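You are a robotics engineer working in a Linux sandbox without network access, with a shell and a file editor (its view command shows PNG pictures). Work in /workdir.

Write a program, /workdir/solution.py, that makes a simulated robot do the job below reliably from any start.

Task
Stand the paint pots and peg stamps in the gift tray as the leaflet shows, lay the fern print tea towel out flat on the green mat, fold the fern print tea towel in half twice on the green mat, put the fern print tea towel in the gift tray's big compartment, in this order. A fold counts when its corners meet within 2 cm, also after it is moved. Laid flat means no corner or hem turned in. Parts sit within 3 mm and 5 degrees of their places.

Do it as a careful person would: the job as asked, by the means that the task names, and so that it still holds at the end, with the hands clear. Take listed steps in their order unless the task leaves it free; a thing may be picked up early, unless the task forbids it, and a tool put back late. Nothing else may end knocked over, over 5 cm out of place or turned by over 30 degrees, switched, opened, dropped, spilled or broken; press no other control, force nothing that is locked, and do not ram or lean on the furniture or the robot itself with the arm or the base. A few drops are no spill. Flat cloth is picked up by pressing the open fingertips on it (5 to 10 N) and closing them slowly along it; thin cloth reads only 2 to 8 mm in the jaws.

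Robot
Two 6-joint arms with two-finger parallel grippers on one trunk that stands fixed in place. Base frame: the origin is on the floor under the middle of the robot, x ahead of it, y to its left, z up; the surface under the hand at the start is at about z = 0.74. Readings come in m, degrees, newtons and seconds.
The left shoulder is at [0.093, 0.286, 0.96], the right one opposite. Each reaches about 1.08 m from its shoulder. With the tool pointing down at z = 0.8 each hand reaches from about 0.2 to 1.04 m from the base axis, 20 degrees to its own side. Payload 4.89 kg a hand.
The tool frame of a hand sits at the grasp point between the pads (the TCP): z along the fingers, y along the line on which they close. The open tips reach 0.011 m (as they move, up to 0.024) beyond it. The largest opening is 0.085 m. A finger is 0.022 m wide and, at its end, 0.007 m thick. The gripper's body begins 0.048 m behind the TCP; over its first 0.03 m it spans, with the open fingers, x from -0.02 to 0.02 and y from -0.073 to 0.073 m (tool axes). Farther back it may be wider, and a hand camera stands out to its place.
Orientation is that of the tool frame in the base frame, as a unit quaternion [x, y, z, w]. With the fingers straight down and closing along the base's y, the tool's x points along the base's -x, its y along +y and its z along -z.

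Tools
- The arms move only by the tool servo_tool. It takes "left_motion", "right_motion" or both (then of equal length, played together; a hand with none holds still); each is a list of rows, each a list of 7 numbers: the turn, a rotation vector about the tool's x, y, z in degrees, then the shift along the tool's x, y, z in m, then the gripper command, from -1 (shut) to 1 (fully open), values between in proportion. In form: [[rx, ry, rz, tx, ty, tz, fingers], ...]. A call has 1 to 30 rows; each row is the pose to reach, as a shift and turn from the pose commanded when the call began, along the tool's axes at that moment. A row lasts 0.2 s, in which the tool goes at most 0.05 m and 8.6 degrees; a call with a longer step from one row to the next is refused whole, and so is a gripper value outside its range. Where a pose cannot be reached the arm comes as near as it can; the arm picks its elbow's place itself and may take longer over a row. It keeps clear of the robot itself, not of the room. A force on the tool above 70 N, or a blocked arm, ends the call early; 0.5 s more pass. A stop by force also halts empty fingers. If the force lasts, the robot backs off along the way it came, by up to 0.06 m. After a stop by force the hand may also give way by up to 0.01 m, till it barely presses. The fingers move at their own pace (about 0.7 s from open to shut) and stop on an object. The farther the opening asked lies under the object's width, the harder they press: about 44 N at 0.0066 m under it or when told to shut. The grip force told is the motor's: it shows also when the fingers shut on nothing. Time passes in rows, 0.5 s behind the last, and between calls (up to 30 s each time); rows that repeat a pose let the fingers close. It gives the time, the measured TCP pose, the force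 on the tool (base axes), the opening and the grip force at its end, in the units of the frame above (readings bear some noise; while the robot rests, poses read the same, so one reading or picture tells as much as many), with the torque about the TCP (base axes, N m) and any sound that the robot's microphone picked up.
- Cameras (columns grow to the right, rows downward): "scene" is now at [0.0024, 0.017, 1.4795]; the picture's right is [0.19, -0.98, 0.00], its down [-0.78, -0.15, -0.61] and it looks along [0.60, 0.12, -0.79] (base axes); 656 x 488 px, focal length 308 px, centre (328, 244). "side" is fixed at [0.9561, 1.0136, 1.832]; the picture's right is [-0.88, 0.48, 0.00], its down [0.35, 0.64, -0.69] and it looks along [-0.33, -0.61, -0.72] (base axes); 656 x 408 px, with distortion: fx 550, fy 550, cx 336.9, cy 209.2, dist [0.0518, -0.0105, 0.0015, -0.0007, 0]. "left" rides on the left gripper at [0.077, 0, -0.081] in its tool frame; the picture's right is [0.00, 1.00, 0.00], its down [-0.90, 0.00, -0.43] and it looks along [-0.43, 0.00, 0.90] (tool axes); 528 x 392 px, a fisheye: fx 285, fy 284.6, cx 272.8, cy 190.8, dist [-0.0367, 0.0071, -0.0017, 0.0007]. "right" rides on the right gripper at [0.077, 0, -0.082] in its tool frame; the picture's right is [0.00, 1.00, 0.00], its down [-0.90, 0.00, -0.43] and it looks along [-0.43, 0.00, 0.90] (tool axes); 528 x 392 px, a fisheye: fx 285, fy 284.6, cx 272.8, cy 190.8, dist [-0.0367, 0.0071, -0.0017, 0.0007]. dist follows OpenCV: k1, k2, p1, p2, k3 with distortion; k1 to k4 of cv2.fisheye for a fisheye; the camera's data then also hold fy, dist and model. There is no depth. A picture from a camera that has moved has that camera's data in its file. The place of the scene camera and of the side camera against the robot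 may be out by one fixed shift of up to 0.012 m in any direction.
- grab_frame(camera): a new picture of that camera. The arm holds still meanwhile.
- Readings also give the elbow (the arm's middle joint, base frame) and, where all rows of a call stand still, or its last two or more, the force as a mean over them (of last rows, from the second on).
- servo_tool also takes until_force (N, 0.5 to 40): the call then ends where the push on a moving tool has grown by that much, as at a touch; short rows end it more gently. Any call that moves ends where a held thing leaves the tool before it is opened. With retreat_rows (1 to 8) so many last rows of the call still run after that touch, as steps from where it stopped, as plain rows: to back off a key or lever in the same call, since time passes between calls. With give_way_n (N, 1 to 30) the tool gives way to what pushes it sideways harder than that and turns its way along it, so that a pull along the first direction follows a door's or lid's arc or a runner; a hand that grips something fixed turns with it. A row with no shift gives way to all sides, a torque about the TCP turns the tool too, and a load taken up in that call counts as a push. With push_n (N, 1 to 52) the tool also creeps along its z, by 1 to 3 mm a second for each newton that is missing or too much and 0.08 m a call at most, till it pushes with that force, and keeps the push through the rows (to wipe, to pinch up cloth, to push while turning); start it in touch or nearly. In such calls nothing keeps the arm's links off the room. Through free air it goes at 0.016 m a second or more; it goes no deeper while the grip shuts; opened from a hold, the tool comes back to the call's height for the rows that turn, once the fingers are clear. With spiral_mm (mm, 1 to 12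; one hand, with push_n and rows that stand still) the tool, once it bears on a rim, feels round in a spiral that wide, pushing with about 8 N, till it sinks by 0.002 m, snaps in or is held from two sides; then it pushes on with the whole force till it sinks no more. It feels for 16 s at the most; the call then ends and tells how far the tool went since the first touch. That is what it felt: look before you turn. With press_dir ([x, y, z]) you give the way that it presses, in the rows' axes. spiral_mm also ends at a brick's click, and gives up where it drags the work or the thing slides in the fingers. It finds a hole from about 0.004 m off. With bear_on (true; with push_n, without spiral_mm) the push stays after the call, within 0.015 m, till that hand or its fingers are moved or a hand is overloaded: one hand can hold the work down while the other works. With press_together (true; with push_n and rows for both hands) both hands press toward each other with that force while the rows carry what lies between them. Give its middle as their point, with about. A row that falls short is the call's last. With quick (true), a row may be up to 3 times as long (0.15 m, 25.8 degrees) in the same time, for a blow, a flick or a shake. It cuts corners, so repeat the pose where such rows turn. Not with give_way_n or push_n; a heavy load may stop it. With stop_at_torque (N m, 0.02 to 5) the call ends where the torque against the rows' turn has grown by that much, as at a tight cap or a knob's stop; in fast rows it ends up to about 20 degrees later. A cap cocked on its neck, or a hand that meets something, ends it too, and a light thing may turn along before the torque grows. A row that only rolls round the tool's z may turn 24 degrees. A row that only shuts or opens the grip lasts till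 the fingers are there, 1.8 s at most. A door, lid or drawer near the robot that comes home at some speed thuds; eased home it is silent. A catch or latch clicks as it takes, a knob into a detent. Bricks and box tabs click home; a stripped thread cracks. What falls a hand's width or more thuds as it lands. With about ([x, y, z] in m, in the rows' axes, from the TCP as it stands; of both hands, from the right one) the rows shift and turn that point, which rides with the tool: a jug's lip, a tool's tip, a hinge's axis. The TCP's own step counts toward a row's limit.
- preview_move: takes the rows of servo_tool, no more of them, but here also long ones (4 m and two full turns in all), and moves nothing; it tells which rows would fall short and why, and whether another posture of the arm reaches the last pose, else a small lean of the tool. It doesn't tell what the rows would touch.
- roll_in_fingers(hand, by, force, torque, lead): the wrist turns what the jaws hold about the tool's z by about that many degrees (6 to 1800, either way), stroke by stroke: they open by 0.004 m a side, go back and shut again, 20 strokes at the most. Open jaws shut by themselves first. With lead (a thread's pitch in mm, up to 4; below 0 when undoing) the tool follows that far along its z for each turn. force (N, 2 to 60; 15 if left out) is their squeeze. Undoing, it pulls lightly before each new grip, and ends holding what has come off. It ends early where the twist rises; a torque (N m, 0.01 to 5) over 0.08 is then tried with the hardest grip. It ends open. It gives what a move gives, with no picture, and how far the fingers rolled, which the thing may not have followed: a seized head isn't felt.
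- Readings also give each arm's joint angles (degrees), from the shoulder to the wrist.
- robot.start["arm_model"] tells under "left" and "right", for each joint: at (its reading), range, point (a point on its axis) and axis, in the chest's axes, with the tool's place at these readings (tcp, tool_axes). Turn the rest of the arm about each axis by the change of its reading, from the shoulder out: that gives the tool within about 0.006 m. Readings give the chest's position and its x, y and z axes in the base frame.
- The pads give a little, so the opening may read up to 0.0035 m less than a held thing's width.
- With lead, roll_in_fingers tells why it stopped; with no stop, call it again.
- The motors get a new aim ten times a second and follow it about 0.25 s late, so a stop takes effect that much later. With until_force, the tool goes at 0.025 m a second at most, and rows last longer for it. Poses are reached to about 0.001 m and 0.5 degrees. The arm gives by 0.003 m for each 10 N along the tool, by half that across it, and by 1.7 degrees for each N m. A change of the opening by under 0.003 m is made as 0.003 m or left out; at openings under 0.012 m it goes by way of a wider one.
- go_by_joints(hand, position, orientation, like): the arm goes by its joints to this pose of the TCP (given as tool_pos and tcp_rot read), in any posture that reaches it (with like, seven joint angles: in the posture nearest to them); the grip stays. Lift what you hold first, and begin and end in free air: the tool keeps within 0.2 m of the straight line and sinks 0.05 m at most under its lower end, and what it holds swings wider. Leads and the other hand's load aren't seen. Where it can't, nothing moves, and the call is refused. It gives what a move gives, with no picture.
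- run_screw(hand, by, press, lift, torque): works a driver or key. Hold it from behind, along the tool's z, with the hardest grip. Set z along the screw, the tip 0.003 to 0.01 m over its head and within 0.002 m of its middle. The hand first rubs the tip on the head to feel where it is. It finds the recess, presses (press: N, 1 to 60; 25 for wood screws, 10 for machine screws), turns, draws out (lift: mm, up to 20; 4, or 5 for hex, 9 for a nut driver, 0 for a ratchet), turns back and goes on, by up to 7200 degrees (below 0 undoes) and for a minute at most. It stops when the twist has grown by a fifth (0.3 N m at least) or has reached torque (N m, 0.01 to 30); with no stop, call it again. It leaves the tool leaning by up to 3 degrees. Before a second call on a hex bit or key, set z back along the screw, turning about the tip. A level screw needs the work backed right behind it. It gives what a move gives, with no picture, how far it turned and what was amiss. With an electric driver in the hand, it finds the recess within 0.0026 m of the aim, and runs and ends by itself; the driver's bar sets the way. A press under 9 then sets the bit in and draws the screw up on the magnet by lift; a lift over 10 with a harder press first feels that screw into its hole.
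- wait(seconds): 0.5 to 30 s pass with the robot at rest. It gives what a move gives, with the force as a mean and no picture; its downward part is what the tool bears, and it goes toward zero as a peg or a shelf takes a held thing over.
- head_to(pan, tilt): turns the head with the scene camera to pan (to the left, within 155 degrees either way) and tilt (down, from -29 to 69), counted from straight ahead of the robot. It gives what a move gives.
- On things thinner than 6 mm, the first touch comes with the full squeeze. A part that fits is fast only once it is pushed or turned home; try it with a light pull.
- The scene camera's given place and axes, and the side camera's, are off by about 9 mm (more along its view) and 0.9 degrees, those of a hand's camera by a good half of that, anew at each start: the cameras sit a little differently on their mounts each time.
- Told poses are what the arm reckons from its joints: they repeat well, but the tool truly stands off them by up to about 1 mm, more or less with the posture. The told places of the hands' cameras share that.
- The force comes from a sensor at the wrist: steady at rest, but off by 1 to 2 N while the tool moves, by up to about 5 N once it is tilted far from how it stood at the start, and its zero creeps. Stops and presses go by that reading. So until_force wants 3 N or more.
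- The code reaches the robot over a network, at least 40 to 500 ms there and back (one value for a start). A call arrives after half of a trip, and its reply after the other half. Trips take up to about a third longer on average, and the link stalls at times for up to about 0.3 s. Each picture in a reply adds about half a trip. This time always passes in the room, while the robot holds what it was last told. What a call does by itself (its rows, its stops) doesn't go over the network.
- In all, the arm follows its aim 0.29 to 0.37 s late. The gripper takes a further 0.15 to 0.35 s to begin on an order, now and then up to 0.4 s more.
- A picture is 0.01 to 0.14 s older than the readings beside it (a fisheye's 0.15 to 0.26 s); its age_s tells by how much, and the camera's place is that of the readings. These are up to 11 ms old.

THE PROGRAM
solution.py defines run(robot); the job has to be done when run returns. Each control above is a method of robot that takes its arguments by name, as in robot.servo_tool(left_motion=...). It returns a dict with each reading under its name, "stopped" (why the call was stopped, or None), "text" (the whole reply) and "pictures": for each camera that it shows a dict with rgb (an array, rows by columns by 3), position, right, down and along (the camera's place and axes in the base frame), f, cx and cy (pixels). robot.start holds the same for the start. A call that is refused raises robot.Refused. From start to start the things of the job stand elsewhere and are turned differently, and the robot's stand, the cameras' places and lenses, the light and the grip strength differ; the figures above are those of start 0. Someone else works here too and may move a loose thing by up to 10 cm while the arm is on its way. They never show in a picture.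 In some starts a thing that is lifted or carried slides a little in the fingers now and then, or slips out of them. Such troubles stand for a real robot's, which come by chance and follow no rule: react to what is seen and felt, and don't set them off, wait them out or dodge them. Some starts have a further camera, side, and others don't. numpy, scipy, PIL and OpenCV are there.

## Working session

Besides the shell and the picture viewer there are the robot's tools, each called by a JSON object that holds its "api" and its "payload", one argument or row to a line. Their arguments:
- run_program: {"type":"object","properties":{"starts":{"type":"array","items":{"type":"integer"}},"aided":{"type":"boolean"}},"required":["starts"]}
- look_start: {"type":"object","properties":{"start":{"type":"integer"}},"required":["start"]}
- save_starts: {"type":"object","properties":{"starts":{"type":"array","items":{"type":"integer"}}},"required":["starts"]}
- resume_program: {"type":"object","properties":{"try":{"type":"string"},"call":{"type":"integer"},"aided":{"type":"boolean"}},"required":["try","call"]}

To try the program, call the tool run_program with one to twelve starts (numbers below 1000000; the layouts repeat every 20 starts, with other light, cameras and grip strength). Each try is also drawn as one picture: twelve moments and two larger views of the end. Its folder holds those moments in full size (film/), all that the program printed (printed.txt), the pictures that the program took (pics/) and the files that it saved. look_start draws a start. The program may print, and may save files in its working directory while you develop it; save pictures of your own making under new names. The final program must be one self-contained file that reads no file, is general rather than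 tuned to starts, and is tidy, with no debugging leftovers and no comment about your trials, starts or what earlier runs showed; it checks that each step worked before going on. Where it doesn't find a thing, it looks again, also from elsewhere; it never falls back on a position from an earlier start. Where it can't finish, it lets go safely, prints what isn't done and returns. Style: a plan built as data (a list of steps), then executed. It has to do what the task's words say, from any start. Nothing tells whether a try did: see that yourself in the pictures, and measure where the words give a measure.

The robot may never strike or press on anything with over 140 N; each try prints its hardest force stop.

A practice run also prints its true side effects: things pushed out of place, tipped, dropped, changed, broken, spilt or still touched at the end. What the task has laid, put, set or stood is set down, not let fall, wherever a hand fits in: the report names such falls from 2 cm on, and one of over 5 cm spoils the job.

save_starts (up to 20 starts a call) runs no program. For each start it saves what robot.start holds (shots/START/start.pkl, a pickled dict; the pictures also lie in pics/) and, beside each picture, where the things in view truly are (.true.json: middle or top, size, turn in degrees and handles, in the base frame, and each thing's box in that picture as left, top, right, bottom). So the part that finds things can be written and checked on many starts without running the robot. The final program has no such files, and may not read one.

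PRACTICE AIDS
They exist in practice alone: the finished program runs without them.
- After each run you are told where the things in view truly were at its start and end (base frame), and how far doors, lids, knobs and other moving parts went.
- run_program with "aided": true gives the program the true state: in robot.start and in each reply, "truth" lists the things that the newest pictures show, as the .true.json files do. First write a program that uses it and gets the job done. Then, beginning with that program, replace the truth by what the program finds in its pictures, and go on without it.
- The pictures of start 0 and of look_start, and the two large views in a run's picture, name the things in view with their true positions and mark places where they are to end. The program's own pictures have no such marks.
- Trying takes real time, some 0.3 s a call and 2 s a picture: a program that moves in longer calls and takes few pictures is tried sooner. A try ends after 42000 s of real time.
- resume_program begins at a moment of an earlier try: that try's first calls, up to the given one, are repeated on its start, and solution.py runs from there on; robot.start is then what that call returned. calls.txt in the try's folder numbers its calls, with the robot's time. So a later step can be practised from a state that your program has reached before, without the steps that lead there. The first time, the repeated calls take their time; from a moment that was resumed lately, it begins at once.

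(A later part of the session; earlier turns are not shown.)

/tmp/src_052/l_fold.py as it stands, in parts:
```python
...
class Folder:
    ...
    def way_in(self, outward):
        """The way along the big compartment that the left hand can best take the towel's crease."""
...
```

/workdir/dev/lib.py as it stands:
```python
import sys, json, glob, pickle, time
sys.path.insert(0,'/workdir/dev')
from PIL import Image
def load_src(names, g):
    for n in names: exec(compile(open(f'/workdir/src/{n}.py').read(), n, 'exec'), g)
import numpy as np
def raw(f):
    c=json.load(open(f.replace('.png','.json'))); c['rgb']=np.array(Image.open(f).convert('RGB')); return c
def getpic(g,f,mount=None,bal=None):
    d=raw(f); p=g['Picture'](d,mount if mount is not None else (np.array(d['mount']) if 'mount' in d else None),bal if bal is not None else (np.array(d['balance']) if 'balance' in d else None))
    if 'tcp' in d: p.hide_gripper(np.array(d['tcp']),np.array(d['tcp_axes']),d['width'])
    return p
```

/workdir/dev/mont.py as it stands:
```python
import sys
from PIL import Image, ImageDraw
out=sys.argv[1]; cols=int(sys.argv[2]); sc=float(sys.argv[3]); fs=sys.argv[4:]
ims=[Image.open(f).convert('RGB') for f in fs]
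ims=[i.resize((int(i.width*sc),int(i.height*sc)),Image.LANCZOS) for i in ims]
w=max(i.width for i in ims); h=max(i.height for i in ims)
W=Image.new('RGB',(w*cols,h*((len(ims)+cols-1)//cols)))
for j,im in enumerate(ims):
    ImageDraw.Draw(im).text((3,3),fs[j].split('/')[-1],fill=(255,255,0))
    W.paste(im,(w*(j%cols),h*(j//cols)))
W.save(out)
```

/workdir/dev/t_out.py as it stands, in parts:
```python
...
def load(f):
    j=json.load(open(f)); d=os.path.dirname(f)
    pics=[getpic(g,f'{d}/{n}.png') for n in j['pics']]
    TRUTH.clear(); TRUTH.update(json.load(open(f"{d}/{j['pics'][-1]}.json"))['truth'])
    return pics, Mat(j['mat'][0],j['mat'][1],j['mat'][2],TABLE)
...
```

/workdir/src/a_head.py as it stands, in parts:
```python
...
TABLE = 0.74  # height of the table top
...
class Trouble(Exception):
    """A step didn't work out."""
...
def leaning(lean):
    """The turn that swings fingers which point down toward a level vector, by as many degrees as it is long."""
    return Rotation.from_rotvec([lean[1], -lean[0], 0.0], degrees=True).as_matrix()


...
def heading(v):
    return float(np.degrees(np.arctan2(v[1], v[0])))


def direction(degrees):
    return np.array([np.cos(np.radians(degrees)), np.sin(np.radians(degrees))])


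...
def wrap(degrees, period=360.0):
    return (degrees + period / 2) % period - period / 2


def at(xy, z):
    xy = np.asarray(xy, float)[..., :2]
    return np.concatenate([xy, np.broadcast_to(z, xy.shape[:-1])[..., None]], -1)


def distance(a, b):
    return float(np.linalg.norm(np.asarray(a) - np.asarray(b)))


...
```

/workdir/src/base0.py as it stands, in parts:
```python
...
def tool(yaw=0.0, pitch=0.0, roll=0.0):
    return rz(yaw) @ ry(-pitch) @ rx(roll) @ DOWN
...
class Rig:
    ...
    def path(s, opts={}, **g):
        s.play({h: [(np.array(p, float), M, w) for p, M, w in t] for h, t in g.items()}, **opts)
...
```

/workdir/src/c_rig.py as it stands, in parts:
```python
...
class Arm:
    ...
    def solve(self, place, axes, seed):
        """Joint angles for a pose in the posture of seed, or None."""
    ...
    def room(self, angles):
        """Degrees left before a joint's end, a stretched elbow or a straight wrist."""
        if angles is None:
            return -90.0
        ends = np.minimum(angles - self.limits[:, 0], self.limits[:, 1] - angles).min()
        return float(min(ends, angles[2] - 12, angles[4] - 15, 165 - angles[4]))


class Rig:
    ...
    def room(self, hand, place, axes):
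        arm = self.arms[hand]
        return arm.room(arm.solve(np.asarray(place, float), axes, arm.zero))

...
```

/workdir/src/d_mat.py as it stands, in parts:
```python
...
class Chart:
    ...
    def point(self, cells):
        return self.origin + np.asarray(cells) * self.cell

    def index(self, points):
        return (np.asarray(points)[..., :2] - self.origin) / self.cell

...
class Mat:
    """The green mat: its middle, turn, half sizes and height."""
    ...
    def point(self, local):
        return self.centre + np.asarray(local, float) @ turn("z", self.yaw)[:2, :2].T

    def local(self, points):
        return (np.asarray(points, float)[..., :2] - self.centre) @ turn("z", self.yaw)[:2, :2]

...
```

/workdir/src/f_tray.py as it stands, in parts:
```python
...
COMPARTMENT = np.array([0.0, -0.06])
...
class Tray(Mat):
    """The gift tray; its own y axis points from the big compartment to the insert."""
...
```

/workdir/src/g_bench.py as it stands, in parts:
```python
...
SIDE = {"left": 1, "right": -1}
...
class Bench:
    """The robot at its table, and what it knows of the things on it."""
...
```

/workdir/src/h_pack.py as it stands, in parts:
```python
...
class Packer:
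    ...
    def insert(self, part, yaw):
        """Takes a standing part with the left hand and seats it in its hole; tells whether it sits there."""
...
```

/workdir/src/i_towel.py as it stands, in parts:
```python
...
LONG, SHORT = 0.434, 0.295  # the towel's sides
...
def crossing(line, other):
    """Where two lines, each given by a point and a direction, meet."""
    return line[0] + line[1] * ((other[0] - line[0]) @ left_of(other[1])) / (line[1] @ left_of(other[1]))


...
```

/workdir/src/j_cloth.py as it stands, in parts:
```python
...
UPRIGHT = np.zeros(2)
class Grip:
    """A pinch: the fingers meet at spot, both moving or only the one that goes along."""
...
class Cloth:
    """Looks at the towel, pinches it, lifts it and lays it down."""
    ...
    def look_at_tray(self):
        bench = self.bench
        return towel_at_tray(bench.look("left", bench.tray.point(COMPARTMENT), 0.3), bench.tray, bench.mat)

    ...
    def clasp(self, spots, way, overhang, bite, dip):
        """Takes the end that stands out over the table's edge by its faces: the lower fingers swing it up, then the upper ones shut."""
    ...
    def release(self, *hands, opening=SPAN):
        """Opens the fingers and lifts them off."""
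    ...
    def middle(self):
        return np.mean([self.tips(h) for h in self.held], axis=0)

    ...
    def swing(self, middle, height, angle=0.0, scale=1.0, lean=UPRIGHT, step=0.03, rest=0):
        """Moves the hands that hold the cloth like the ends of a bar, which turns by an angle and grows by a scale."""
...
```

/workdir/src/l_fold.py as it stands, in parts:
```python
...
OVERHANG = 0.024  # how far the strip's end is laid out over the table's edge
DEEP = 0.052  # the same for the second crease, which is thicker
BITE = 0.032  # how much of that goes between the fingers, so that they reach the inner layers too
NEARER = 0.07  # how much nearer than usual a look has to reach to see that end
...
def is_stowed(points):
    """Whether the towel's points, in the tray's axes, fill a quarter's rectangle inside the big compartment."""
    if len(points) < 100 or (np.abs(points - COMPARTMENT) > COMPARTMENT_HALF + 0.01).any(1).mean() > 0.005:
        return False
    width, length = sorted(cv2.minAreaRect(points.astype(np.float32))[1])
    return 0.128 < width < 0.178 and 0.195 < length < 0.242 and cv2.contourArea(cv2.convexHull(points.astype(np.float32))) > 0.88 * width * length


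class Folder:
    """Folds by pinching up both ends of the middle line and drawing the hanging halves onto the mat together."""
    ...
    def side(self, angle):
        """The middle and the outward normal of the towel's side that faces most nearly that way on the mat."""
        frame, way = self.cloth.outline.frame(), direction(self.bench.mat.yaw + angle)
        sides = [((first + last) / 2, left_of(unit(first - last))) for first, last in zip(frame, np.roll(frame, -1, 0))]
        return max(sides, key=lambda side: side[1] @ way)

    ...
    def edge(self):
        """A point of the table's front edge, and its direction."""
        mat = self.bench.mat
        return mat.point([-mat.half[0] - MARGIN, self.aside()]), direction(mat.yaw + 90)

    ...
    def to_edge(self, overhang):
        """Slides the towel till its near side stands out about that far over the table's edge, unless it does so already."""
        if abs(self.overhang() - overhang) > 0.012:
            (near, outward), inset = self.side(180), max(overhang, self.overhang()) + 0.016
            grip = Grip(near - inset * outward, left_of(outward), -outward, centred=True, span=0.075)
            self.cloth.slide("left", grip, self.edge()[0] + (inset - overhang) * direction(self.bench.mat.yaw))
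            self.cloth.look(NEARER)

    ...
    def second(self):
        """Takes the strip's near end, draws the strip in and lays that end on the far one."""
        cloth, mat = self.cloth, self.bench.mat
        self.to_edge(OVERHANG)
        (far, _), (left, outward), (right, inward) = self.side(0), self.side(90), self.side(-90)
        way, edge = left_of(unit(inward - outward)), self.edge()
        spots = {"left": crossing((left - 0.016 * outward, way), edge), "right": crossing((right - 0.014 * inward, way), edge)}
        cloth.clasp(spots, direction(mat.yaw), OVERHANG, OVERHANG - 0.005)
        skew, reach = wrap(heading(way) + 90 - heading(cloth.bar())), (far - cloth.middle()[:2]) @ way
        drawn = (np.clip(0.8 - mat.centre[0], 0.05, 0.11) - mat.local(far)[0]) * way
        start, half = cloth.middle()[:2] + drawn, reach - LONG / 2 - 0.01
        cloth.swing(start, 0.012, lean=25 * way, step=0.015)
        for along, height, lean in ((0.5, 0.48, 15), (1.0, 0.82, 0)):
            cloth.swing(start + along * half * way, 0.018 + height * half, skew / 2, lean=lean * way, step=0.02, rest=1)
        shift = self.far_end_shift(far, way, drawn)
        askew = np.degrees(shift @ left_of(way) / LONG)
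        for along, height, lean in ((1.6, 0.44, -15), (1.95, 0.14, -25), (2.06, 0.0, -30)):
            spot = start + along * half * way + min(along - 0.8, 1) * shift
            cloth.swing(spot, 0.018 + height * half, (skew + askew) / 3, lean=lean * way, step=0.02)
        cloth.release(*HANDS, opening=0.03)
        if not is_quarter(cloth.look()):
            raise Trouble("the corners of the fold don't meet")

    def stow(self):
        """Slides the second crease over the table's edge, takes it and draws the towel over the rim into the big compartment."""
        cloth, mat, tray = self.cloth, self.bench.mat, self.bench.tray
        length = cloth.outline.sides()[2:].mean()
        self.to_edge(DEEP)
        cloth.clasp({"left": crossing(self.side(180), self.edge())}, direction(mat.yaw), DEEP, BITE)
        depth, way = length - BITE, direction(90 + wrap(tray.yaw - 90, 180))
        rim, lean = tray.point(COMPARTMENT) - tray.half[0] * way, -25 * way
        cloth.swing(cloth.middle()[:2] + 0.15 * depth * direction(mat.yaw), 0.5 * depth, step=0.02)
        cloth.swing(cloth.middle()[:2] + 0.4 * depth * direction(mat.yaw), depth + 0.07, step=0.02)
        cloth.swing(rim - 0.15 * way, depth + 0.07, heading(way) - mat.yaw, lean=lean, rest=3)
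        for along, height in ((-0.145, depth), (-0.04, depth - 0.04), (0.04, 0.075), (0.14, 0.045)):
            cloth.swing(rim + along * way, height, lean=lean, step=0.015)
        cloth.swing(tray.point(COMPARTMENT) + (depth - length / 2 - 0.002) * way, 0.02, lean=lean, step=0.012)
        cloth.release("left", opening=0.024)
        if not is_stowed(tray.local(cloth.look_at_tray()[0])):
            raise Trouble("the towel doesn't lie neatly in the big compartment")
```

```bash
cd /workdir && grep -n -A24 "def clasp" /tmp/src_068/j_cloth.py; grep -n "clasp\|^OVERHANG\|^DEEP\|^BITE" /tmp/src_068/l_fold.py; cat dev/t_moves.py | head -40; python dev/stow.py 068_start64 2>&1 | cut -c1-250 | tail -16
```

```text
183:    def clasp(self, spots, way, overhang=0.024):
184-        """Takes the end that stands out over the table's edge by its faces: the lower fingers rise under it at two spots."""
185-        rig, tracks = self.rig, {}
186-        for hand, spot in spots.items():
187-            grip = Grip(spot, way, way, True, heading(way) - 90 * SIDE[hand])
188-            axes = leaning(38 * way) @ tool(grip.yaw)
189-            under = -axes[:, 1] * np.sign(axes[2, 1])
190-
191-            def jaw(out, height, opening):
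192-                """The pose with the lower pad's tip that far outside the edge, and that high."""
193-                return at(spot - out * way, TABLE + height) - under * opening / 2 - tip_reach(opening) * axes[:, 2], axes, opening
194-
195-            if rig.go(hand, jaw(overhang + 0.006, 0.1, 0.07)):
196-                raise Trouble("a hand doesn't get to the towel")
197-            poses = [jaw(overhang + 0.011, -0.028, 0.07), jaw(0.008, -0.028, 0.07), jaw(0.006, -0.012, 0.07), jaw(0.004, 0.003, 0.07)]
198-            for wider, opening in ((0.07, 0.05), (0.05, 0.03), (0.03, 0.012), (0.012, 0.0)):
199-                poses += [jaw(0.004, 0.003, wider)[:2] + (opening,), jaw(0.004, 0.003, max(opening, 0.003))[:2] + (opening,)]
200-            tracks[hand] = rig.track(hand, poses, step=0.02) + poses[-1:] * 2
201-            self.held[hand] = grip
202-        self.check(rig.play(tracks))
203-
204-    def check(self, stopped):
205-        """Makes sure that a move went through with the cloth still in the fingers."""
206-        if any(self.rig.width(hand) < EMPTY for hand in self.held):
207-            raise Trouble("the towel isn't in the fingers")
3:OVERHANG = 0.024  # how far the strip's end is laid out over the table's edge
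4:DEEP = 0.036  # the same for the second crease, where the fingers have to reach the inner layers too
93:        cloth.clasp(spots, direction(mat.yaw))
113:        cloth.clasp({"left": self.to_edge(DEEP)}, direction(mat.yaw), DEEP)
import sys,json,glob,pickle,types; sys.path.insert(0,'dev')
from lib import *
g={}; load_src(['a_head','b_camera','c_rig','d_mat','e_parts','f_tray','g_bench','h_pack','i_towel','j_cloth','k_spread','l_fold','m_plan'],g); globals().update(g)
np.set_printoptions(precision=0,suppress=True)
start=pickle.load(open('shots/0/start.pkl','rb'))
def setup(d,o):
    bench=Bench(types.SimpleNamespace(start=start)); cloth=Cloth(bench); j=json.load(open(f'{d}/{o}.json')); bench.mat=Mat(*j['mat'],TABLE)
    out=Outline([getpic(g,f'{d}/{p}.png') for p in j['pics']],bench.mat); return bench,cloth,Spreader(cloth),out,j
def hold(bench,cloth,hand,local,h):
    cloth.held[hand]=Grip([0,0],[1,0],[0,1]); bench.rig.aim[hand]=(at(bench.mat.point(local),TABLE+h+0.0235),tool())
def report(tag,s,moves):
    ok=[m for m in sorted(moves,key=lambda m:m.cost) if s.is_feasible(m)][:2]
    print(tag,[(round(m.cost,1),m.then.__name__,{h[0]:(gr.spot*1000,round(gr.yaw),gr.centred) for h,gr in m.grips.items()}) for m in ok[:1]], [round(m.cost,1) for m in ok[1:]])
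if __name__=='__main__':
  for st in (0,1,13,6,8):
    d=f'runs/032_start{st}'
    b,c,s,o,j=setup(d,'o01'); report(f'{st} heap',s,[*s.far_hem(o),*s.any_corners(o,HANDS)])
    b,c,s,o,j=setup(d,'o02'); hold(b,c,'left',[min(0,.72-b.mat.centre[0]),.3],.09); report(' trailed',s,[*s.far_ends(o,'left'),*s.any_corners(o,['right'])])
    b,c,s,o,j=setup(d,'o03'); hold(b,c,'right',[.12 if st!=8 else .08,-.21 if st!=8 else -.25],.022); report(' tri',s,[*s.hem_ends(o,'right',(0.19,0.34),-1,s.lay_by_short_hem),*s.any_corners(o,['left'])])
    b,c,s,o,j=setup(d,'o04'); hold(b,c,'left',[-.198,.2],.1); report(' short',s,[*s.hem_ends(o,'left',(0.3,0.45),1,s.lay_by_long_hem),*s.any_corners(o,['right'])])
    b,c,s,o,j=setup(d,'o05'); report(f' long {s.is_flat(o)}',s,[*s.far_hem(o),*s.any_corners(o,HANDS)])
  for d in ('runs/015_start3','runs/016_start10','runs/016_start9'):
    f=sorted(glob.glob(d+'/p*.png'))[-1]; p=getpic(g,f); T=json.load(open(f[:-3]+'json'))['truth']['gift tray']
    b.tray=Tray(np.array(T['centre'][:2])+[.02,.01],T['yaw']+6); b.packed=list(HOLES); b.look=lambda *a,**k:p; P=Packer(b)
    t=time.time(); r=P.find_packed(); print(len(r),(b.tray.centre-T['centre'][:2])*1000,b.tray.yaw-T['yaw'],round(time.time()-t,1), [P.seating(n,0) for n in list(HOLES)[:3]])
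  b.tray=Tray([0.86,0.45],-90); print([P.seating(n,0) for n in HOLES])
== 068_start64 [ 465.0 c276] CLASP [0.0132, 0.0295] ['d [45, 135, 108]', 'c  a(515,54,1) b(520,56,1) c(519,45,11) d(516,45,1)
swi w12.7 tip -293  278  92 | a-272  140   1 | b-270  134   1 | c-281  138  11 | d-280  141   1
swi w12.7 tip -312  207 253 | a-257  204  79 | b-261  190  75 | c-264  182  82 | d-253  206  70
swi w8.5 tip -150    0 253 | a-219   24   1 | b -83  -10   1 | c-162   26  76 | d-161   53  70
swi w8.5 tip -145   -0 184 | a-232   35  13 | b-101   -7   1 | c-127   13   7 | d-124   37   1
swi w8.5 tip  -40    0 143 | a-229   32  13 | b-102   -8   1 | c-123   19   1 | d-126   42   1
swi w8.5 tip   40   -0  75 | a-223   40   1 | b -96   -5   1 | c-114   23   1 | d-124   44   1
swi w8.5 tip  150   -0  50 | a-106   91   1 | b -61   -6   1 | c -12   54  23 | d -16   76  18
swi w8.5 tip  203    0  20 | a -59   89   1 | b -55  -60   1 | c  36   62   6 | d  28   79   6
rel w24.5 tip  232    0  83 | a -59   89   1 | b -55  -60   1 | c  36   62   6 | d  28   79   6
```

```bash
cd /workdir && python - <<'E'
import re
s=open('src/l_fold.py').read()
s=s.replace('DEEP = 0.052 ','DEEP = 0.04 ').replace('BITE = 0.032 ','BITE = 0.032 ')
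s=s.replace('cloth.clasp(spots, direction(mat.yaw), OVERHANG, OVERHANG - 0.005)','cloth.clasp(spots, direction(mat.yaw), OVERHANG, OVERHANG - 0.005, 0.028)')
s=s.replace('direction(mat.yaw), DEEP, BITE)','direction(mat.yaw), DEEP, BITE, 0.023)')
open('src/l_fold.py','w').write(s)
E
for d in runs/068_*; do echo $d; grep "FOLD" $d/log.txt | cut -c1-220; done; cat runs/072_start64/log.txt | grep -v pic | cut -c1-200
```

```text
runs/068_start61
[ 606.0 c351] FOLD ab 431 cd 433 bc 19 da 8 ac 434 bd 430 [137.8 138.3 427.9 435.9] [0.5 0.9 1.4 3.4] a(957,123,7) b(526,119,11) c(523,115,-7) d(956,118,1)
[ 655.7 c381] FOLD ab 2 cd 7 bc 8 da 5 ac 9 bd 6 [137.8 140.1 217.8 220.7] [3.7 1.  2.7 4.2] a(805,136,2) b(804,136,4) c(805,129,8) d(804,131,1)
[ 712.2 c415] FOLD ab 23 cd 26 bc 7 da 5 ac 26 bd 22 [137.8 140.1 217.8 220.7] [3.7 1.  2.7 4.2] a(622,225,6) b(631,246,8) c(627,251,6) d(625,225,10)
runs/068_start62
[ 543.7 c270] FOLD ab 433 cd 431 bc 11 da 9 ac 431 bd 433 [135.  208.8 313.9 481.7] [4.2 1.8 5.6 4.1] a(905,97,10) b(472,98,2) c(474,93,-8) d(905,94,2)
[ 547.2 c272] FOLD ab 433 cd 431 bc 11 da 9 ac 431 bd 433 [135.  208.8 313.9 481.7] [4.2 1.8 5.6 4.1] a(905,97,10) b(472,98,2) c(474,93,-8) d(905,94,2)
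[ 549.2 c274] FOLD ab 433 cd 431 bc 11 da 9 ac 431 bd 433 [135.  208.8 313.9 481.7] [4.2 1.8 5.6 4.1] a(905,97,10) b(472,98,2) c(474,93,-8) d(905,94,2)
runs/068_start63
[ 440.2 c248] FOLD ab 433 cd 432 bc 18 da 5 ac 436 bd 429 [134.2 140.4 421.9 440.6] [2.9 3.7 1.9 0.7] a(962,133,4) b(529,140,8) c(526,133,-8) d(958,135,3)
[ 494.3 c280] FOLD ab 6 cd 8 bc 10 da 3 ac 6 bd 4 [137.4 138.6 214.1 219.4] [3.6 4.  2.5 3.6] a(819,137,2) b(816,142,1) c(819,135,8) d(816,138,1)
[ 551.1 c314] FOLD ab 3 cd 12 bc 9 da 4 ac 9 bd 4 [137.4 138.6 214.1 219.4] [3.6 4.  2.5 3.6] a(789,297,11) b(791,297,9) c(789,305,6) d(793,296,12)
runs/068_start64
[ 390.1 c233] FOLD ab 433 cd 435 bc 20 da 8 ac 435 bd 433 [140.2 140.8 435.4 438.8] [5.9 0.4 6.9 6.4] a(756,63,2) b(323,59,11) c(321,50,-7) d(756,55,1)
[ 439.9 c263] FOLD ab 6 cd 11 bc 14 da 8 ac 14 bd 12 [134.  145.3 207.6 227. ] [ 5.9  8.7  3.  10.3] a(676,49,1) b(681,52,2) c(681,41,11) d(677,41,1)
[ 492.8 c297] FOLD ab 149 cd 19 bc 153 da 87 ac 99 bd 162 [134.  145.3 207.6 227. ] [ 5.9  8.7  3.  10.3] a(492,275,1) b(635,317,1) c(493,374,6) d(479,361,6)
runs/068_start66
[ 413.5 c229] FOLD ab 436 cd 434 bc 15 da 8 ac 439 bd 431 [136.  138.  433.1 441.4] [1.6 2.7 1.7 5.5] a(971,105,7) b(536,133,8) c(533,129,-6) d(966,102,1)
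[ 466.3 c259] FOLD ab 2 cd 14 bc 7 da 6 ac 9 bd 8 [137.8 139.4 217.8 219.1] [4.3 3.5 3.1 5.1] a(815,122,3) b(816,120,4) c(819,115,8) d(809,121,1)
[ 522.5 c293] FOLD ab 29 cd 40 bc 16 da 9 ac 44 bd 26 [137.8 139.4 217.8 219.1] [4.3 3.5 3.1 5.1] a(688,359,8) b(670,381,12) c(664,395,18) d(692,367,11)
runs/068_start67
[ 671.4 c360] FOLD ab 432 cd 430 bc 27 da 10 ac 427 bd 435 [139.9 152.1 435.3 444.7] [2.8 3.1 2.2 7.7] a(856,62,9) b(424,56,12) c(429,73,-8) d(859,57,1)
[ 723.9 c390] FOLD ab 13 cd 15 bc 16 da 10 ac 7 bd 3 [148.1 152.9 220.6 221.2] [4.2 3.1 6.7 3.4] a(778,69,3) b(786,59,1) c(781,73,8) d(783,60,1)
[ 781.5 c424] FOLD ab 20 cd 30 bc 25 da 23 ac 8 bd 10 [148.1 152.9 220.6 221.2] [4.2 3.1 6.7 3.4] a(771,485,12) b(789,493,13) c(766,488,6) d(791,488,22)
runs/068_start69
runs/068_start70
[ 766.4 c388] FOLD ab 431 cd 430 bc 8 da 14 ac 429 bd 432 [131.8 152.4 426.3 446. ] [3.3 3.4 7.2 1.5] a(375,56,-9) b(806,56,1) c(804,64,1) d(374,61,4)
[ 820.9 c418] FOLD ab 15 cd 13 bc 7 da 10 ac 19 bd 9 [150.3 151.4 219.1 220.4] [3.8 3.  8.6 5.6] a(735,48,11) b(727,56,1) c(727,63,2) d(735,53,2)
[ 884.7 c452] FOLD ab 17 cd 15 bc 6 da 13 ac 17 bd 11 [150.3 151.4 219.1 220.4] [3.8 3.  8.6 5.6] a(703,406,6) b(707,401,22) c(703,405,23) d(710,397,12)
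runs/068_start75
runs/068_start76
[ 440.0 c0] resumed 068_start64:263 440.0 {}
[ 446.9 c6] o01 area 0.24 [0.6, 1.6, 3.1, 3.6] [150. 223.] T [[676, 49, 741], [681, 52, 742], [681, 41, 751], [677, 41, 741]] open 0.24 top 0.773 sides [6, 14, 11, 8]
[ 446.9 c6] CYCLE 0.038 0.03 ab 6 cd 11 bc 14 da 8 ac 14 bd 12 a(676,49,1) b(681,52,2) c(681,41,11) d(677,41,1) [133.2 145.4 209.4 227.7]
[ 449.7 c8]    shift [2.2 0.7]
[ 453.0 c10]    stop: stopped in row 4 (left hand): touch  ([0.5198, -0.0039, 0.7593], [0.1, 0.4, 2.3], 0.0755)
[ 461.7 c15]   slid a(522,52,1) b(526,54,1) c(525,44,11) d(522,44,1)
[ 467.8 c18]   dipped 24 a(522,52,1) b(526,54,1) c(525,44,11) d(522,44,1)
[ 469.8 c20]   lifted a(522,52,1) b(526,54,1) c(525,44,11) d(522,44,1)
[ 479.5 c22]   shut 0.0053 a(506,56,1) b(511,59,1) c(509,48,11) d(507,48,1)
[ 485.1 c25]   hangs 0.0045 [180. 184. 177. 179.] ab 10 cd 23 bc 13 da 8 ac 19 bd 13
[ 510.1 c40] o02 area 0.22 [0.7, 3.6, 3.9, 4.4] [220. 141.] T [[605, 63, 742], [616, 60, 741], [613, 55, 752], [599, 60, 741]] open 0.22 top 0.776 sides [11, 12, 18, 7]
[ 510.1 c40]   laid ab 11 cd 18 bc 12 da 7 ac 15 bd 17 a(605,63,2) b(616,60,1) c(613,55,12) d(599,60,1)
[ 510.1 c40] CYCLE 0.038 0.03 ab 11 cd 18 bc 12 da 7 ac 15 bd 17 a(605,63,2) b(616,60,1) c(613,55,12) d(599,60,1) [136.3 137.2 203.4 213.3]
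[ 512.8 c42]    shift [1.2 1.8]
[ 516.1 c44]    stop: stopped in row 4 (left hand): touch  ([0.4668, -0.0114, 0.7593], [1.1, 1.3, 2.5], 0.0752)
[ 523.6 c49]   slid a(503,73,2) b(514,70,1) c(510,65,12) d(498,70,1)
[ 529.3 c52]   dipped 24 a(503,73,2) b(514,70,1) c(510,65,12) d(498,70,1)
[ 531.3 c54]   lifted a(503,73,2) b(514,70,1) c(511,65,12) d(498,70,1)
[ 536.5 c56]   shut 0.004 a(505,70,2) b(511,67,2) c(507,63,12) d(500,67,1)
[ 541.9 c59]   hangs 0.0035 [244. 190. 184. 241.] ab 59 cd 67 bc 13 da 8 ac 69 bd 58
[ 566.7 c74] o03 area 0.20 [1.7, 2.1, 2.4, 4.3] [203. 147.] T [[592, 79, 744], [614, 72, 751], [610, 74, 755], [582, 72, 742]] open 0.2 top 0.785 sides [24, 6, 31, 12]
[ 566.7 c74]   laid ab 24 cd 31 bc 6 da 12 ac 22 bd 33 a(592,79,4) b(614,72,11) c(610,74,15) d(582,72,2)
```

```bash
cd /workdir && cat dev/t_stow.py; cat src/g_bench.py; grep -n "COMPARTMENT\|TRAY_FLOOR\|RIM" src/f_tray.py | head; sed -n 1,22p src/f_tray.py
```

```text
import sys,json,glob; sys.path.insert(0,'dev')
from lib import *
g={}; load_src(['a_head','b_camera','c_rig','d_mat','e_parts','f_tray','g_bench','h_pack','i_towel','j_cloth','k_spread','l_fold'],g); globals().update(g)
ims=[]
for f in sys.argv[1:]:
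    p=getpic(g,f); j=json.load(open(f.replace('.png','.json'))); T=j['truth']; tray=Tray(T['gift tray']['centre'][:2],T['gift tray']['yaw'])
    mat=Mat([0.6,-0.03],0,[0.19,0.26],TABLE)
    pts,d=towel_at_tray(p,tray,mat); L=tray.local(pts)
    print(f,len(pts),is_stowed(L), len(L) and (np.round((L-COMPARTMENT).min(0)*1000),np.round((L-COMPARTMENT).max(0)*1000),np.round(np.array(cv2.minAreaRect(L.astype(np.float32))[1])*1000),d.max()))
# ---------------------------------------------------------------- getting one's bearings

SIDE = {"left": 1, "right": -1}
OTHER = {"left": "right", "right": "left"}
CRUISE = TABLE + 0.15  # a height of the TCP that clears everything on the table


class Bench:
    """The robot at its table, and what it knows of the things on it."""

    def __init__(self, robot):
        self.rig = Rig(robot)
        self.mat = self.tray = None
        self.loose = {}
        self.packed = []

    def get_bearings(self):
        """Finds the mat, calibrates the hand cameras on its edges and finds the tray."""
        rig, views, mat = self.rig, {h: [] for h in HANDS}, None
        for ahead, aside in ((0.6, 0.33), (0.75, 0.22), (0.5, 0.22)):
            rig.move(rest=1, **{h: ([ahead, SIDE[h] * aside, 1.1], tool(0, -15), WIDE) for h in HANDS})
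            for hand in HANDS:
                views[hand].append(rig.picture(hand))
            mat = sight_mat(views["left"] + views["right"])
            if mat is not None and mat.half.min() > 0.16:
                break
        if mat is None:
            raise Trouble("the green mat isn't to be seen")
        for back, aside, height, yaw, pitch in ((0.06, 0.2, 0.24, 0, -15), (0.1, 0.22, 0.17, 80, -10), (0.1, 0.22, 0.17, -80, -10)):
            rig.move(rest=1, **{h: (at(mat.point([-back, SIDE[h] * aside]), TABLE + height), tool(SIDE[h] * yaw, pitch))
                                for h in HANDS})
            for hand in HANDS:
                views[hand].append(rig.picture(hand))
        for hand in HANDS:
            rig.balance[hand] = white_balance(views[hand], mat)
            for picture in views[hand]:
                picture.balance = rig.balance[hand]
        self.mat, rig.mount, misfit = calibrate(views, mat)
        if misfit > 1.0:
            raise Trouble("the hand cameras don't agree on the mat's edges")
        self.tray = sight_tray(views["left"], self.mat.point([0, 0.4]))

    def parking(self, hand):
        return at(self.mat.point([-0.1, SIDE[hand] * 0.42]), TABLE + 0.24), tool(0, -10)

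    def park(self, hand):
        place = self.rig.aim[hand][0]
        if distance(place, self.parking(hand)[0]) > 0.01 and self.rig.go(hand, (at(place, max(place[2], CRUISE)),), self.parking(hand)):
            self.rig.go(hand, self.parking(hand))

    def stand_back(self):
        for hand in HANDS:
            self.park(hand)

    def make_way(self, hand, spot):
        """Parks the other hand if it is near where this one is going."""
        if SIDE[hand] * (spot[1] - self.rig.aim[OTHER[hand]][0][1]) < 0.4:
            self.park(OTHER[hand])

    def travel(self, hand, place, axes, opening=None):
        """Takes a hand up, across and down to a pose."""
        self.make_way(hand, place)
        start, legs = self.rig.aim[hand][0], []
        if distance(start[:2], place[:2]) > 0.04:
            legs += [(at(start, CRUISE),)] * int(start[2] < CRUISE - 0.002)
            legs += [(at(place, CRUISE), axes, opening)] * int(place[2] < CRUISE - 0.002)
        return self.rig.go(hand, *legs, (place, axes, opening), rest=1)

    def look(self, hand, spot, height=0.26, opening=WIDE):
        """A picture from above a spot on the table, or from as near to it as the hand gets."""
        place, axes = at(np.asarray(spot, float) + [0.05, 0.0], TABLE + height), tool(0, -12)
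        for _ in range(12):
            if self.rig.room(hand, place, axes) > 4:
                break
            place = place + at(0.03 * unit(self.parking(hand)[0][:2] - place[:2]), 0.0)
        self.travel(hand, place, axes, opening)
        return self.rig.picture(hand)

    def let_go(self):
        """Sets down whatever the hands hold, opens them and lifts them clear."""
        rig = self.rig
        for hand in HANDS:
            if rig.width(hand) > rig.opening[hand] + 0.001 and rig.opening[hand] < 0.04:
                rig.go(hand, (at(rig.aim[hand][0], TABLE + 0.03),), step=0.005, until_force=5)
            if rig.opening[hand] < 0.05:
                rig.grip(hand, 0.052)
            rig.rise(hand, CRUISE)


4:TRAY_FLOOR = TABLE + 0.006
5:TRAY_RIM = TABLE + 0.028
7:COMPARTMENT = np.array([0.0, -0.06])
8:COMPARTMENT_HALF = np.array([0.125, 0.095])
21:        super().__init__(centre, yaw, TRAY_HALF, TRAY_RIM)
66:            beyond = np.linalg.norm(picture.on_plane(picture.project(rim), TRAY_FLOOR) - centre, axis=1) - radius
67:            floor = at(centre + (radius - 0.0003) * spokes, TRAY_FLOOR + 0.0005)
# ---------------------------------------------------------------- finding the tray

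INSERT_TOP = TABLE + 0.02
TRAY_FLOOR = TABLE + 0.006
TRAY_RIM = TABLE + 0.028
TRAY_HALF = np.array([0.13, 0.16])
COMPARTMENT = np.array([0.0, -0.06])
COMPARTMENT_HALF = np.array([0.125, 0.095])
PLAY = 0.001  # by how much a hole's radius exceeds its part's

# the leaflet's plan: each part's hole in the tray's axes, seen from above with the insert at the top
HOLES = {
    "teal pot": (-0.09, 0.124), "yellow pot": (-0.03, 0.124), "pink pot": (0.03, 0.124), "blue pot": (0.09, 0.124),
    "green stamp": (-0.06, 0.064), "red stamp": (0.0, 0.064), "black stamp": (0.06, 0.064)}


class Tray(Mat):
    """The gift tray; its own y axis points from the big compartment to the insert."""

    def __init__(self, centre, yaw):
        super().__init__(centre, yaw, TRAY_HALF, TRAY_RIM)
```

```bash
cd /workdir && cat > dev/t_lean.py <<'E'
import sys,json,glob,pickle,types; sys.path.insert(0,'dev')
from lib import *
g={}; load_src(['a_head','b_camera','c_rig','d_mat','e_parts','f_tray','g_bench','h_pack','i_towel','j_cloth','k_spread','l_fold','m_plan'],g); globals().update(g)
for st in range(20):
    start=pickle.load(open(f'shots/{st}/start.pkl','rb')); T={}
    for f in glob.glob(f'shots/{st}/pics/*.true.json'):
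        j=json.load(open(f)); 
        for t in (j['things'] if isinstance(j,dict) else j): T[t['name']]=t
    if not T: print(st,'no truth'); continue
    bench=Bench(types.SimpleNamespace(start=start)); rig=bench.rig
    tray=Tray(T['gift tray']['centre'][:2],T['gift tray']['yaw']); m=[t for n,t in T.items() if 'mat' in n][0]
    way=direction(90+wrap(tray.yaw-90,180)); txt=''
    for w in (way,-way):
      txt+=' ||'
      for lean in (25,35,45):
        best=[]
        for yaw in (wrap(heading(-w)+90),wrap(heading(-w)-90)):
            axes=leaning(-lean*w)@tool(yaw)
            r=min(rig.room('left',at(tray.point(COMPARTMENT)+d*w,TABLE+h)-0.0235*axes[:,2],axes) for d,h in ((0.07,0.02),(0.0,0.045),(0.11,0.08)))
            best.append(f'{r:4.0f}')
        txt+=f' {lean}:'+''.join(best)
    mx=m['centre'][0]; y=m['centre'][1]+min(np.interp(mx,[.68,.78],[0,.08])-m['centre'][1],.14)
    cl=[min(rig.room('left',np.array([mx-0.23-o,y,TABLE+h]),leaning(38*direction(0))@tool(yaw)) for o,h in ((0.025,0.0),(0.025,.13),(0.02,0.02))) for yaw in (90,-90)]
    print(st,np.round(tray.centre,2),round(tray.yaw),round(heading(way)),'mx',mx,np.round(cl),txt)
E
ls shots/0 shots/0/pics 2>/dev/null | head; python dev/t_lean.py
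```

```text
shots/0:
pics
start.pkl

shots/0/pics:
000_left.json
000_left.png
000_left.true.json
000_right.json
000_right.pngTraceback (most recent call last):
  File "/workdir/dev/t_lean.py", line 22, in <module>
    mx=m['centre'][0]; y=m['centre'][1]+min(np.interp(mx,[.68,.78],[0,.08])-m['centre'][1],.14)
       ~^^^^^^^^^^
KeyError: 'centre'
```

```bash
cd /workdir && sed -i "s/    mx=m\['centre'\]\[0\]; y=m\['centre'\]\[1\]+min(np.interp(mx,\[.68,.78\],\[0,.08\])-m\['centre'\]\[1\],.14)/    c=m.get('centre') or m.get('top') or m.get('top_centre'); mx=c[0]; y=c[1]+min(np.interp(mx,[.68,.78],[0,.08])-c[1],.14)/" dev/t_lean.py && python - <<'E'
import json
j=json.load(open('/workdir/shots/0/pics/000_scene.true.json'))
print([t for t in (j['things'] if isinstance(j,dict) else j) if 'mat' in t['name']])
E
python dev/t_lean.py
```

```text
[{'name': 'green mat', 'top': [0.575, 0.07, 0.74], 'size': [0.52, 0.38], 'yaw': -90.0}]
0 [0.61 0.49] -98 82 mx 0.575 [31. 31.]  || 25:  49  41 35:  51  46 45:  47  47 || 25:   3  36 35:  -2  36 45:  -8  30
1 [0.74 0.35] -82 98 mx 0.775 [39. 39.]  || 25:  50 -25 35:  41 -31 45:  32 -39 || 25:   9  51 35:  14  42 45:  21  33
2 [0.71 0.5 ] 99 99 mx 0.725 [36. 36.]  || 25:  51 -33 35:  43 -39 45:  35 -46 || 25:  -5  50 35:  -1  40 45:   3  30
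3 [0.82 0.4 ] 77 77 mx 0.775 [37. 37.]  || 25:  15  15 35:  -3  -4 45: -90 -90 || 25:  -0  48 35:  -3  40 45:  -6  30
4 [0.59 0.5 ] -75 105 mx 0.575 [31. 31.]  || 25:  37 -42 35:  38 -49 45:  38 -56 || 25:   0  41 35:   7  41 45:  14  32
5 [0.72 0.51] -102 78 mx 0.675 [37. 37.]  || 25:  57  40 35:  51  46 45:  46  46 || 25:  10  51 35:   7  41 45:   4  30
6 [0.83 0.45] -99 81 mx 0.775 [37. 37.]  || 25:  52  29 35:  46  34 45:  38  38 || 25:   1  50 35:  -3  40 45:  -6  30
7 [0.73 0.57] 127 127 mx 0.675 [37. 37.]  || 25:  50 -11 35:  40 -16 45:  30 -22 || 25:  18  32 35:  21  21 45:   3   3
8 [0.84 0.41] 87 87 mx 0.775 [37. 37.]  || 25:  24  15 35:  17  17 45:   6 -30 || 25:  -9  31 35: -13  28 45: -18  24
9 [0.79 0.44] -167 13 mx 0.725 [36. 36.]  || 25: -90 -90 35: -90 -90 45: -90 -90 || 25:  42  42 35:  36  36 45:  32  32
10 [0.74 0.5 ] 75 75 mx 0.625 [34. 34.]  || 25:  36  35 35:  25  25 45:   9   9 || 25:  10  51 35:   8  41 45:   5  30
11 [0.74 0.53] -90 90 mx 0.725 [36. 36.]  || 25:  54 -47 35:  47 -53 45:  41 -59 || 25: -19  50 35: -16  40 45: -13  30
12 [0.72 0.43] -72 108 mx 0.675 [37. 37.]  || 25:  50 -23 35:  41 -29 45:  31 -37 || 25:  13  51 35:  19  42 45:  26  34
13 [0.58 0.39] -178 2 mx 0.575 [31. 31.]  || 25:  62  62 35:  50  50 45:  37  37 || 25:  10  10 35:   3   3 45:  -3  -3
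14 [0.8  0.43] 81 81 mx 0.775 [37. 37.]  || 25:  30  24 35:  21  21 45:   8   8 || 25:  -2  50 35:  -5  40 45:  -9  30
15 [0.54 0.5 ] -178 2 mx 0.575 [31. 31.]  || 25:  61  61 35:  57  57 45:  46  46 || 25:   8   8 35:   1   1 45:  -5  -5
16 [0.74 0.44] 140 140 mx 0.675 [37. 37.]  || 25:  51  12 35:  41   9 45:  31   7 || 25:  10  10 35: -90 -90 45: -90 -90
17 [0.78 0.52] 101 101 mx 0.725 [36. 36.]  || 25:  50 -30 35:  42 -35 45:  34 -42 || 25:  -4  44 35:   0  40 45:   4  30
18 [0.71 0.36] -86 94 mx 0.675 [37. 37.]  || 25:  51 -32 35:  42 -38 45:  34 -45 || 25:   4  50 35:   9  41 45:  16  32
19 [0.72 0.38] 89 89 mx 0.725 [36. 36.]  || 25:  51  14 35:  42  19 45:  34  26 || 25: -15  50 35: -20  40 45: -25  30
```

```bash
cd /workdir && python - <<'E'
import json,glob,numpy as np
for st in range(20):
    T={}
    for f in glob.glob(f'shots/{st}/pics/*.true.json'):
        j=json.load(open(f))
        for t in (j['things'] if isinstance(j,dict) else j): T[t['name']]=t
    print(st,[(n,np.round(t.get('centre') or t.get('top'),2).tolist(),np.round(t.get('size',[0]),2).tolist()) for n,t in T.items() if not any(k in n for k in ('pot','stamp','towel','mat')) and (st in(3,9) or 'tray' not in n and 'table' not in n)])
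E
python dev/mont.py dev/m.png 2 1 shots/9/pics/000_scene.png shots/3/pics/000_scene.png
```

```text
0 [('small parts board', [0.58, -0.28, 0.74], [0.16, 0.26, 0.01]), ('gift set leaflet', [0.9, 0.07, 0.87], [0.42, 0.19, 0.26])]
1 [('small parts board', [0.78, -0.44, 0.74], [0.16, 0.26, 0.01])]
2 [('small parts board', [0.74, -0.29, 0.74], [0.16, 0.26, 0.01])]
3 [('gift tray', [0.82, 0.4, 0.75], [0.26, 0.32, 0.03]), ("gift tray's big compartment", [0.88, 0.38, 0.74], [0.25, 0.19])]
4 [('small parts board', [0.58, -0.29, 0.74], [0.16, 0.26, 0.01])]
5 [('small parts board', [0.68, -0.29, 0.74], [0.16, 0.26, 0.01])]
6 [('small parts board', [0.78, -0.34, 0.74], [0.16, 0.26, 0.01])]
7 [('small parts board', [0.68, -0.29, 0.74], [0.16, 0.26, 0.01])]
8 [('small parts board', [0.78, -0.39, 0.74], [0.16, 0.26, 0.01])]
9 [('gift tray', [0.79, 0.44, 0.75], [0.26, 0.32, 0.03]), ("gift tray's big compartment", [0.78, 0.5, 0.74], [0.25, 0.19])]
10 [('small parts board', [0.64, -0.31, 0.74], [0.16, 0.26, 0.01])]
11 [('small parts board', [0.74, -0.29, 0.74], [0.16, 0.26, 0.01])]
12 [('small parts board', [0.68, -0.39, 0.74], [0.16, 0.26, 0.01])]
13 [('small parts board', [0.58, -0.39, 0.74], [0.16, 0.26, 0.01]), ('gift set leaflet', [0.9, -0.07, 0.87], [0.42, 0.19, 0.26])]
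14 [('small parts board', [0.78, -0.33, 0.74], [0.16, 0.26, 0.01])]
15 [('small parts board', [0.59, -0.27, 0.74], [0.16, 0.26, 0.01])]
16 [('small parts board', [0.68, -0.39, 0.74], [0.16, 0.26, 0.01])]
17 [('small parts board', [0.74, -0.29, 0.74], [0.16, 0.26, 0.01])]
18 [('small parts board', [0.68, -0.44, 0.74], [0.16, 0.26, 0.01])]
19 [('small parts board', [0.74, -0.39, 0.74], [0.16, 0.26, 0.01])]
```

View /workdir/dev/m.png

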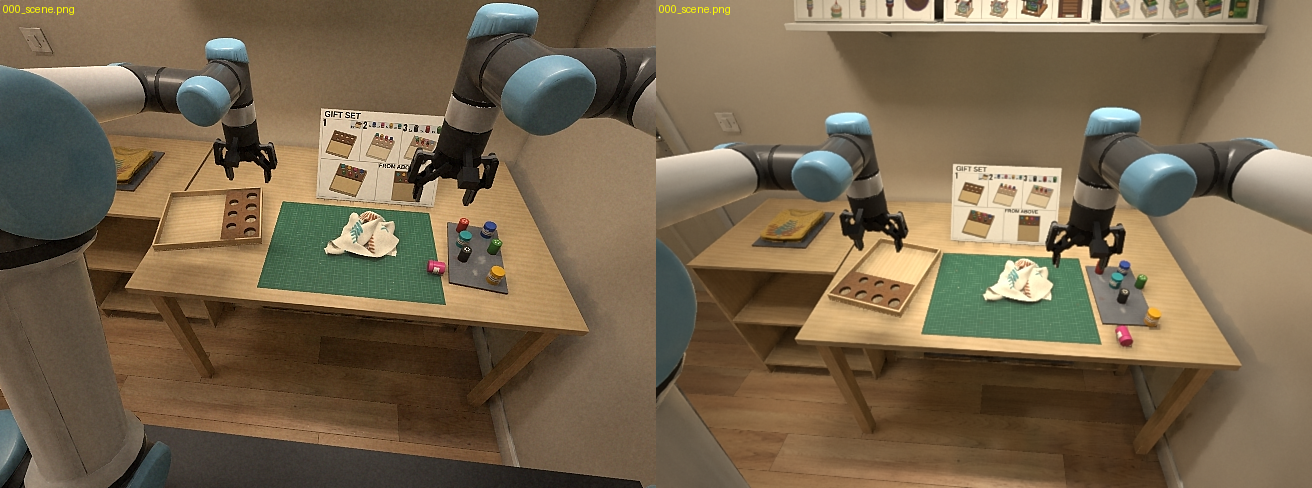

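```bash
cd /workdir && python - <<'E'
s=open('src/l_fold.py').read()
i=s.index('    def stow(self):')
s=s[:i]+'''    def way_in(self):
        """The way along the big compartment in which the towel is drawn in, and how the fingers lean back toward it."""
        tray = self.bench.tray
        onward = direction(90 + wrap(tray.yaw - 90, 180))
        for way, angle in ((onward, 35), (onward, 28), (onward, 20), (-onward, 35)):
            axes = leaning(-angle * way) @ tool(heading(-way) + 90)
            if self.rig.room("left", at(tray.point(COMPARTMENT) + 0.125 * way, TABLE + 0.1), axes) > 12:
                return way, -angle * way
        return onward, UPRIGHT

    def stow(self):
        """Slides the second crease over the table's edge, takes it and draws the towel over the rim into the big compartment."""
        cloth, mat, tray = self.cloth, self.bench.mat, self.bench.tray
        (way, lean), ahead, depth = self.way_in(), direction(mat.yaw), LONG / 2 - BITE - 0.017
        rim = tray.point(COMPARTMENT) - tray.half[0] * way
        self.to_edge(DEEP)
        cloth.clasp({"left": crossing(self.side(180), self.edge())}, ahead, DEEP, BITE, 0.023)
        cloth.swing(cloth.middle()[:2] + 0.1 * depth * ahead, 0.5 * depth, lean=30 * ahead, step=0.02)
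        cloth.swing(cloth.middle()[:2] + 0.4 * depth * ahead, depth + 0.08, lean=20 * ahead, step=0.02)
        cloth.swing(rim - 0.14 * way, depth + 0.08, heading(-way) - mat.yaw, lean=lean / 2, rest=3)
        for along, height in ((-0.135, depth + 0.01), (-0.04, depth - 0.03), (0.04, 0.075), (0.14, 0.045)):
            cloth.swing(rim + along * way, height, lean=lean, step=0.015)
        cloth.swing(tray.point(COMPARTMENT) + (depth - LONG / 4 + 0.006) * way, 0.021, lean=lean, step=0.012)
        cloth.release("left", opening=0.024)
        if not is_stowed(tray.local(cloth.look_at_tray()[0])):
            raise Trouble("the towel doesn't lie neatly in the big compartment")


'''
open('src/l_fold.py','w').write(s)
s=open('src/j_cloth.py').read()
s=s.replace('grip = Grip(spot, way, way, True, heading(way) - 90 * SIDE[hand])','grip = Grip(spot, way, way, True, heading(way) + (90 if len(spots) == 1 else -90 * SIDE[hand]))')
open('src/j_cloth.py','w').write(s)
E
cat > dev/t_lean2.py <<'E'
import sys,json,glob,pickle,types; sys.path.insert(0,'dev')
from lib import *
g={}; load_src(['a_head','b_camera','c_rig','d_mat','e_parts','f_tray','g_bench','h_pack','i_towel','j_cloth','k_spread','l_fold','m_plan'],g); globals().update(g)
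for st in range(20):
    start=pickle.load(open(f'shots/{st}/start.pkl','rb')); T={}
    for f in glob.glob(f'shots/{st}/pics/*.true.json'):
        j=json.load(open(f)); 
        for t in (j['things'] if isinstance(j,dict) else j): T[t['name']]=t
    bench=Bench(types.SimpleNamespace(start=start)); rig=bench.rig
    bench.tray=Tray(T['gift tray']['centre'][:2],T['gift tray']['yaw']); bench.mat=Mat(T['green mat']['top'][:2],0,[.19,.26],TABLE)
    cloth=Cloth(bench); f=Folder(cloth); rooms=[]; seed=[rig.arms['left'].zero]
    def play(tracks,**k):
        r=[]; prev=rig.aim['left']
        for p,a,o in tracks['left']:
            assert distance(p,prev[0])<0.0501 and Rotation.from_matrix(a.T@prev[1]).magnitude()<0.15; prev=p,a
            q=rig.arms['left'].solve(p,a,seed[0]); r.append(rig.arms['left'].room(q))
            if q is not None: seed[0]=q
        rig.aim['left']=p,a; rig.opening['left']=o; rooms.append(round(min(r)))
    rig.play=play; f.to_edge=lambda o:None; f.side=lambda a:(f.edge()[0],direction(180)); cloth.look_at_tray=lambda:(np.zeros((0,2)),0)
    rig.aim['left']=at(f.edge()[0],TABLE+.09),tool()
    try: f.stow()
    except Trouble: pass
    w,l=f.way_in(); print(st,round(heading(w)),round(np.linalg.norm(l)),rooms)
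E
python dev/t_lean2.py
```

```text
0 82 35 [28, 30, 31, 34, 42, 42, 43, 45, 48, 52, 53, 54]
1 98 35 [39, 39, 40, 45, 58, 41, 40, 40, 40, 41, 42, 42]
2 99 35 [36, 36, 37, 42, 52, 40, 40, 40, 41, 43, 44, 44]
3 77 20 [37, 37, 38, 43, 31, 33, 42, 43, 37, 31, 31, 23]
4 105 35 [28, 30, 31, 34, 46, 40, 40, 36, 36, 38, 40, 41]
5 78 35 [36, 37, 38, 42, 53, 44, 44, 47, 49, 52, 53, 53]
6 81 35 [37, 37, 38, 44, 57, 41, 41, 43, 45, 47, 48, 46]
7 127 35 [36, 37, 38, 42, 25, 31, 41, 40, 40, 40, 40, 40]
8 87 35 [37, 37, 38, 43, 14, 19, 34, 37, 32, 27, 27, 18]
9 -167 35 [36, 36, 37, 42, 17, 21, 39, 65, 53, 44, 44, 37]
10 75 35 [31, 33, 34, 38, 54, 43, 43, 45, 47, 38, 38, 26]
11 90 35 [36, 36, 37, 42, 57, 41, 41, 43, 45, 47, 49, 49]
12 108 35 [36, 37, 38, 42, 59, 42, 40, 40, 40, 41, 42, 42]
13 2 35 [28, 30, 31, 34, 32, 38, 40, 51, 62, 63, 63, 51]
14 81 35 [37, 37, 38, 43, 40, 41, 41, 42, 39, 32, 32, 22]
15 2 35 [28, 30, 31, 34, 29, 35, 37, 47, 57, 63, 63, 58]
16 140 35 [36, 37, 38, 42, 24, 29, 47, 45, 43, 42, 42, 41]
17 101 35 [36, 36, 37, 42, 33, 37, 40, 40, 41, 42, 43, 43]
18 94 35 [36, 37, 38, 42, 58, 40, 40, 40, 41, 42, 43, 44]
19 89 35 [36, 36, 37, 42, 51, 40, 40, 40, 41, 43, 44, 44]
```

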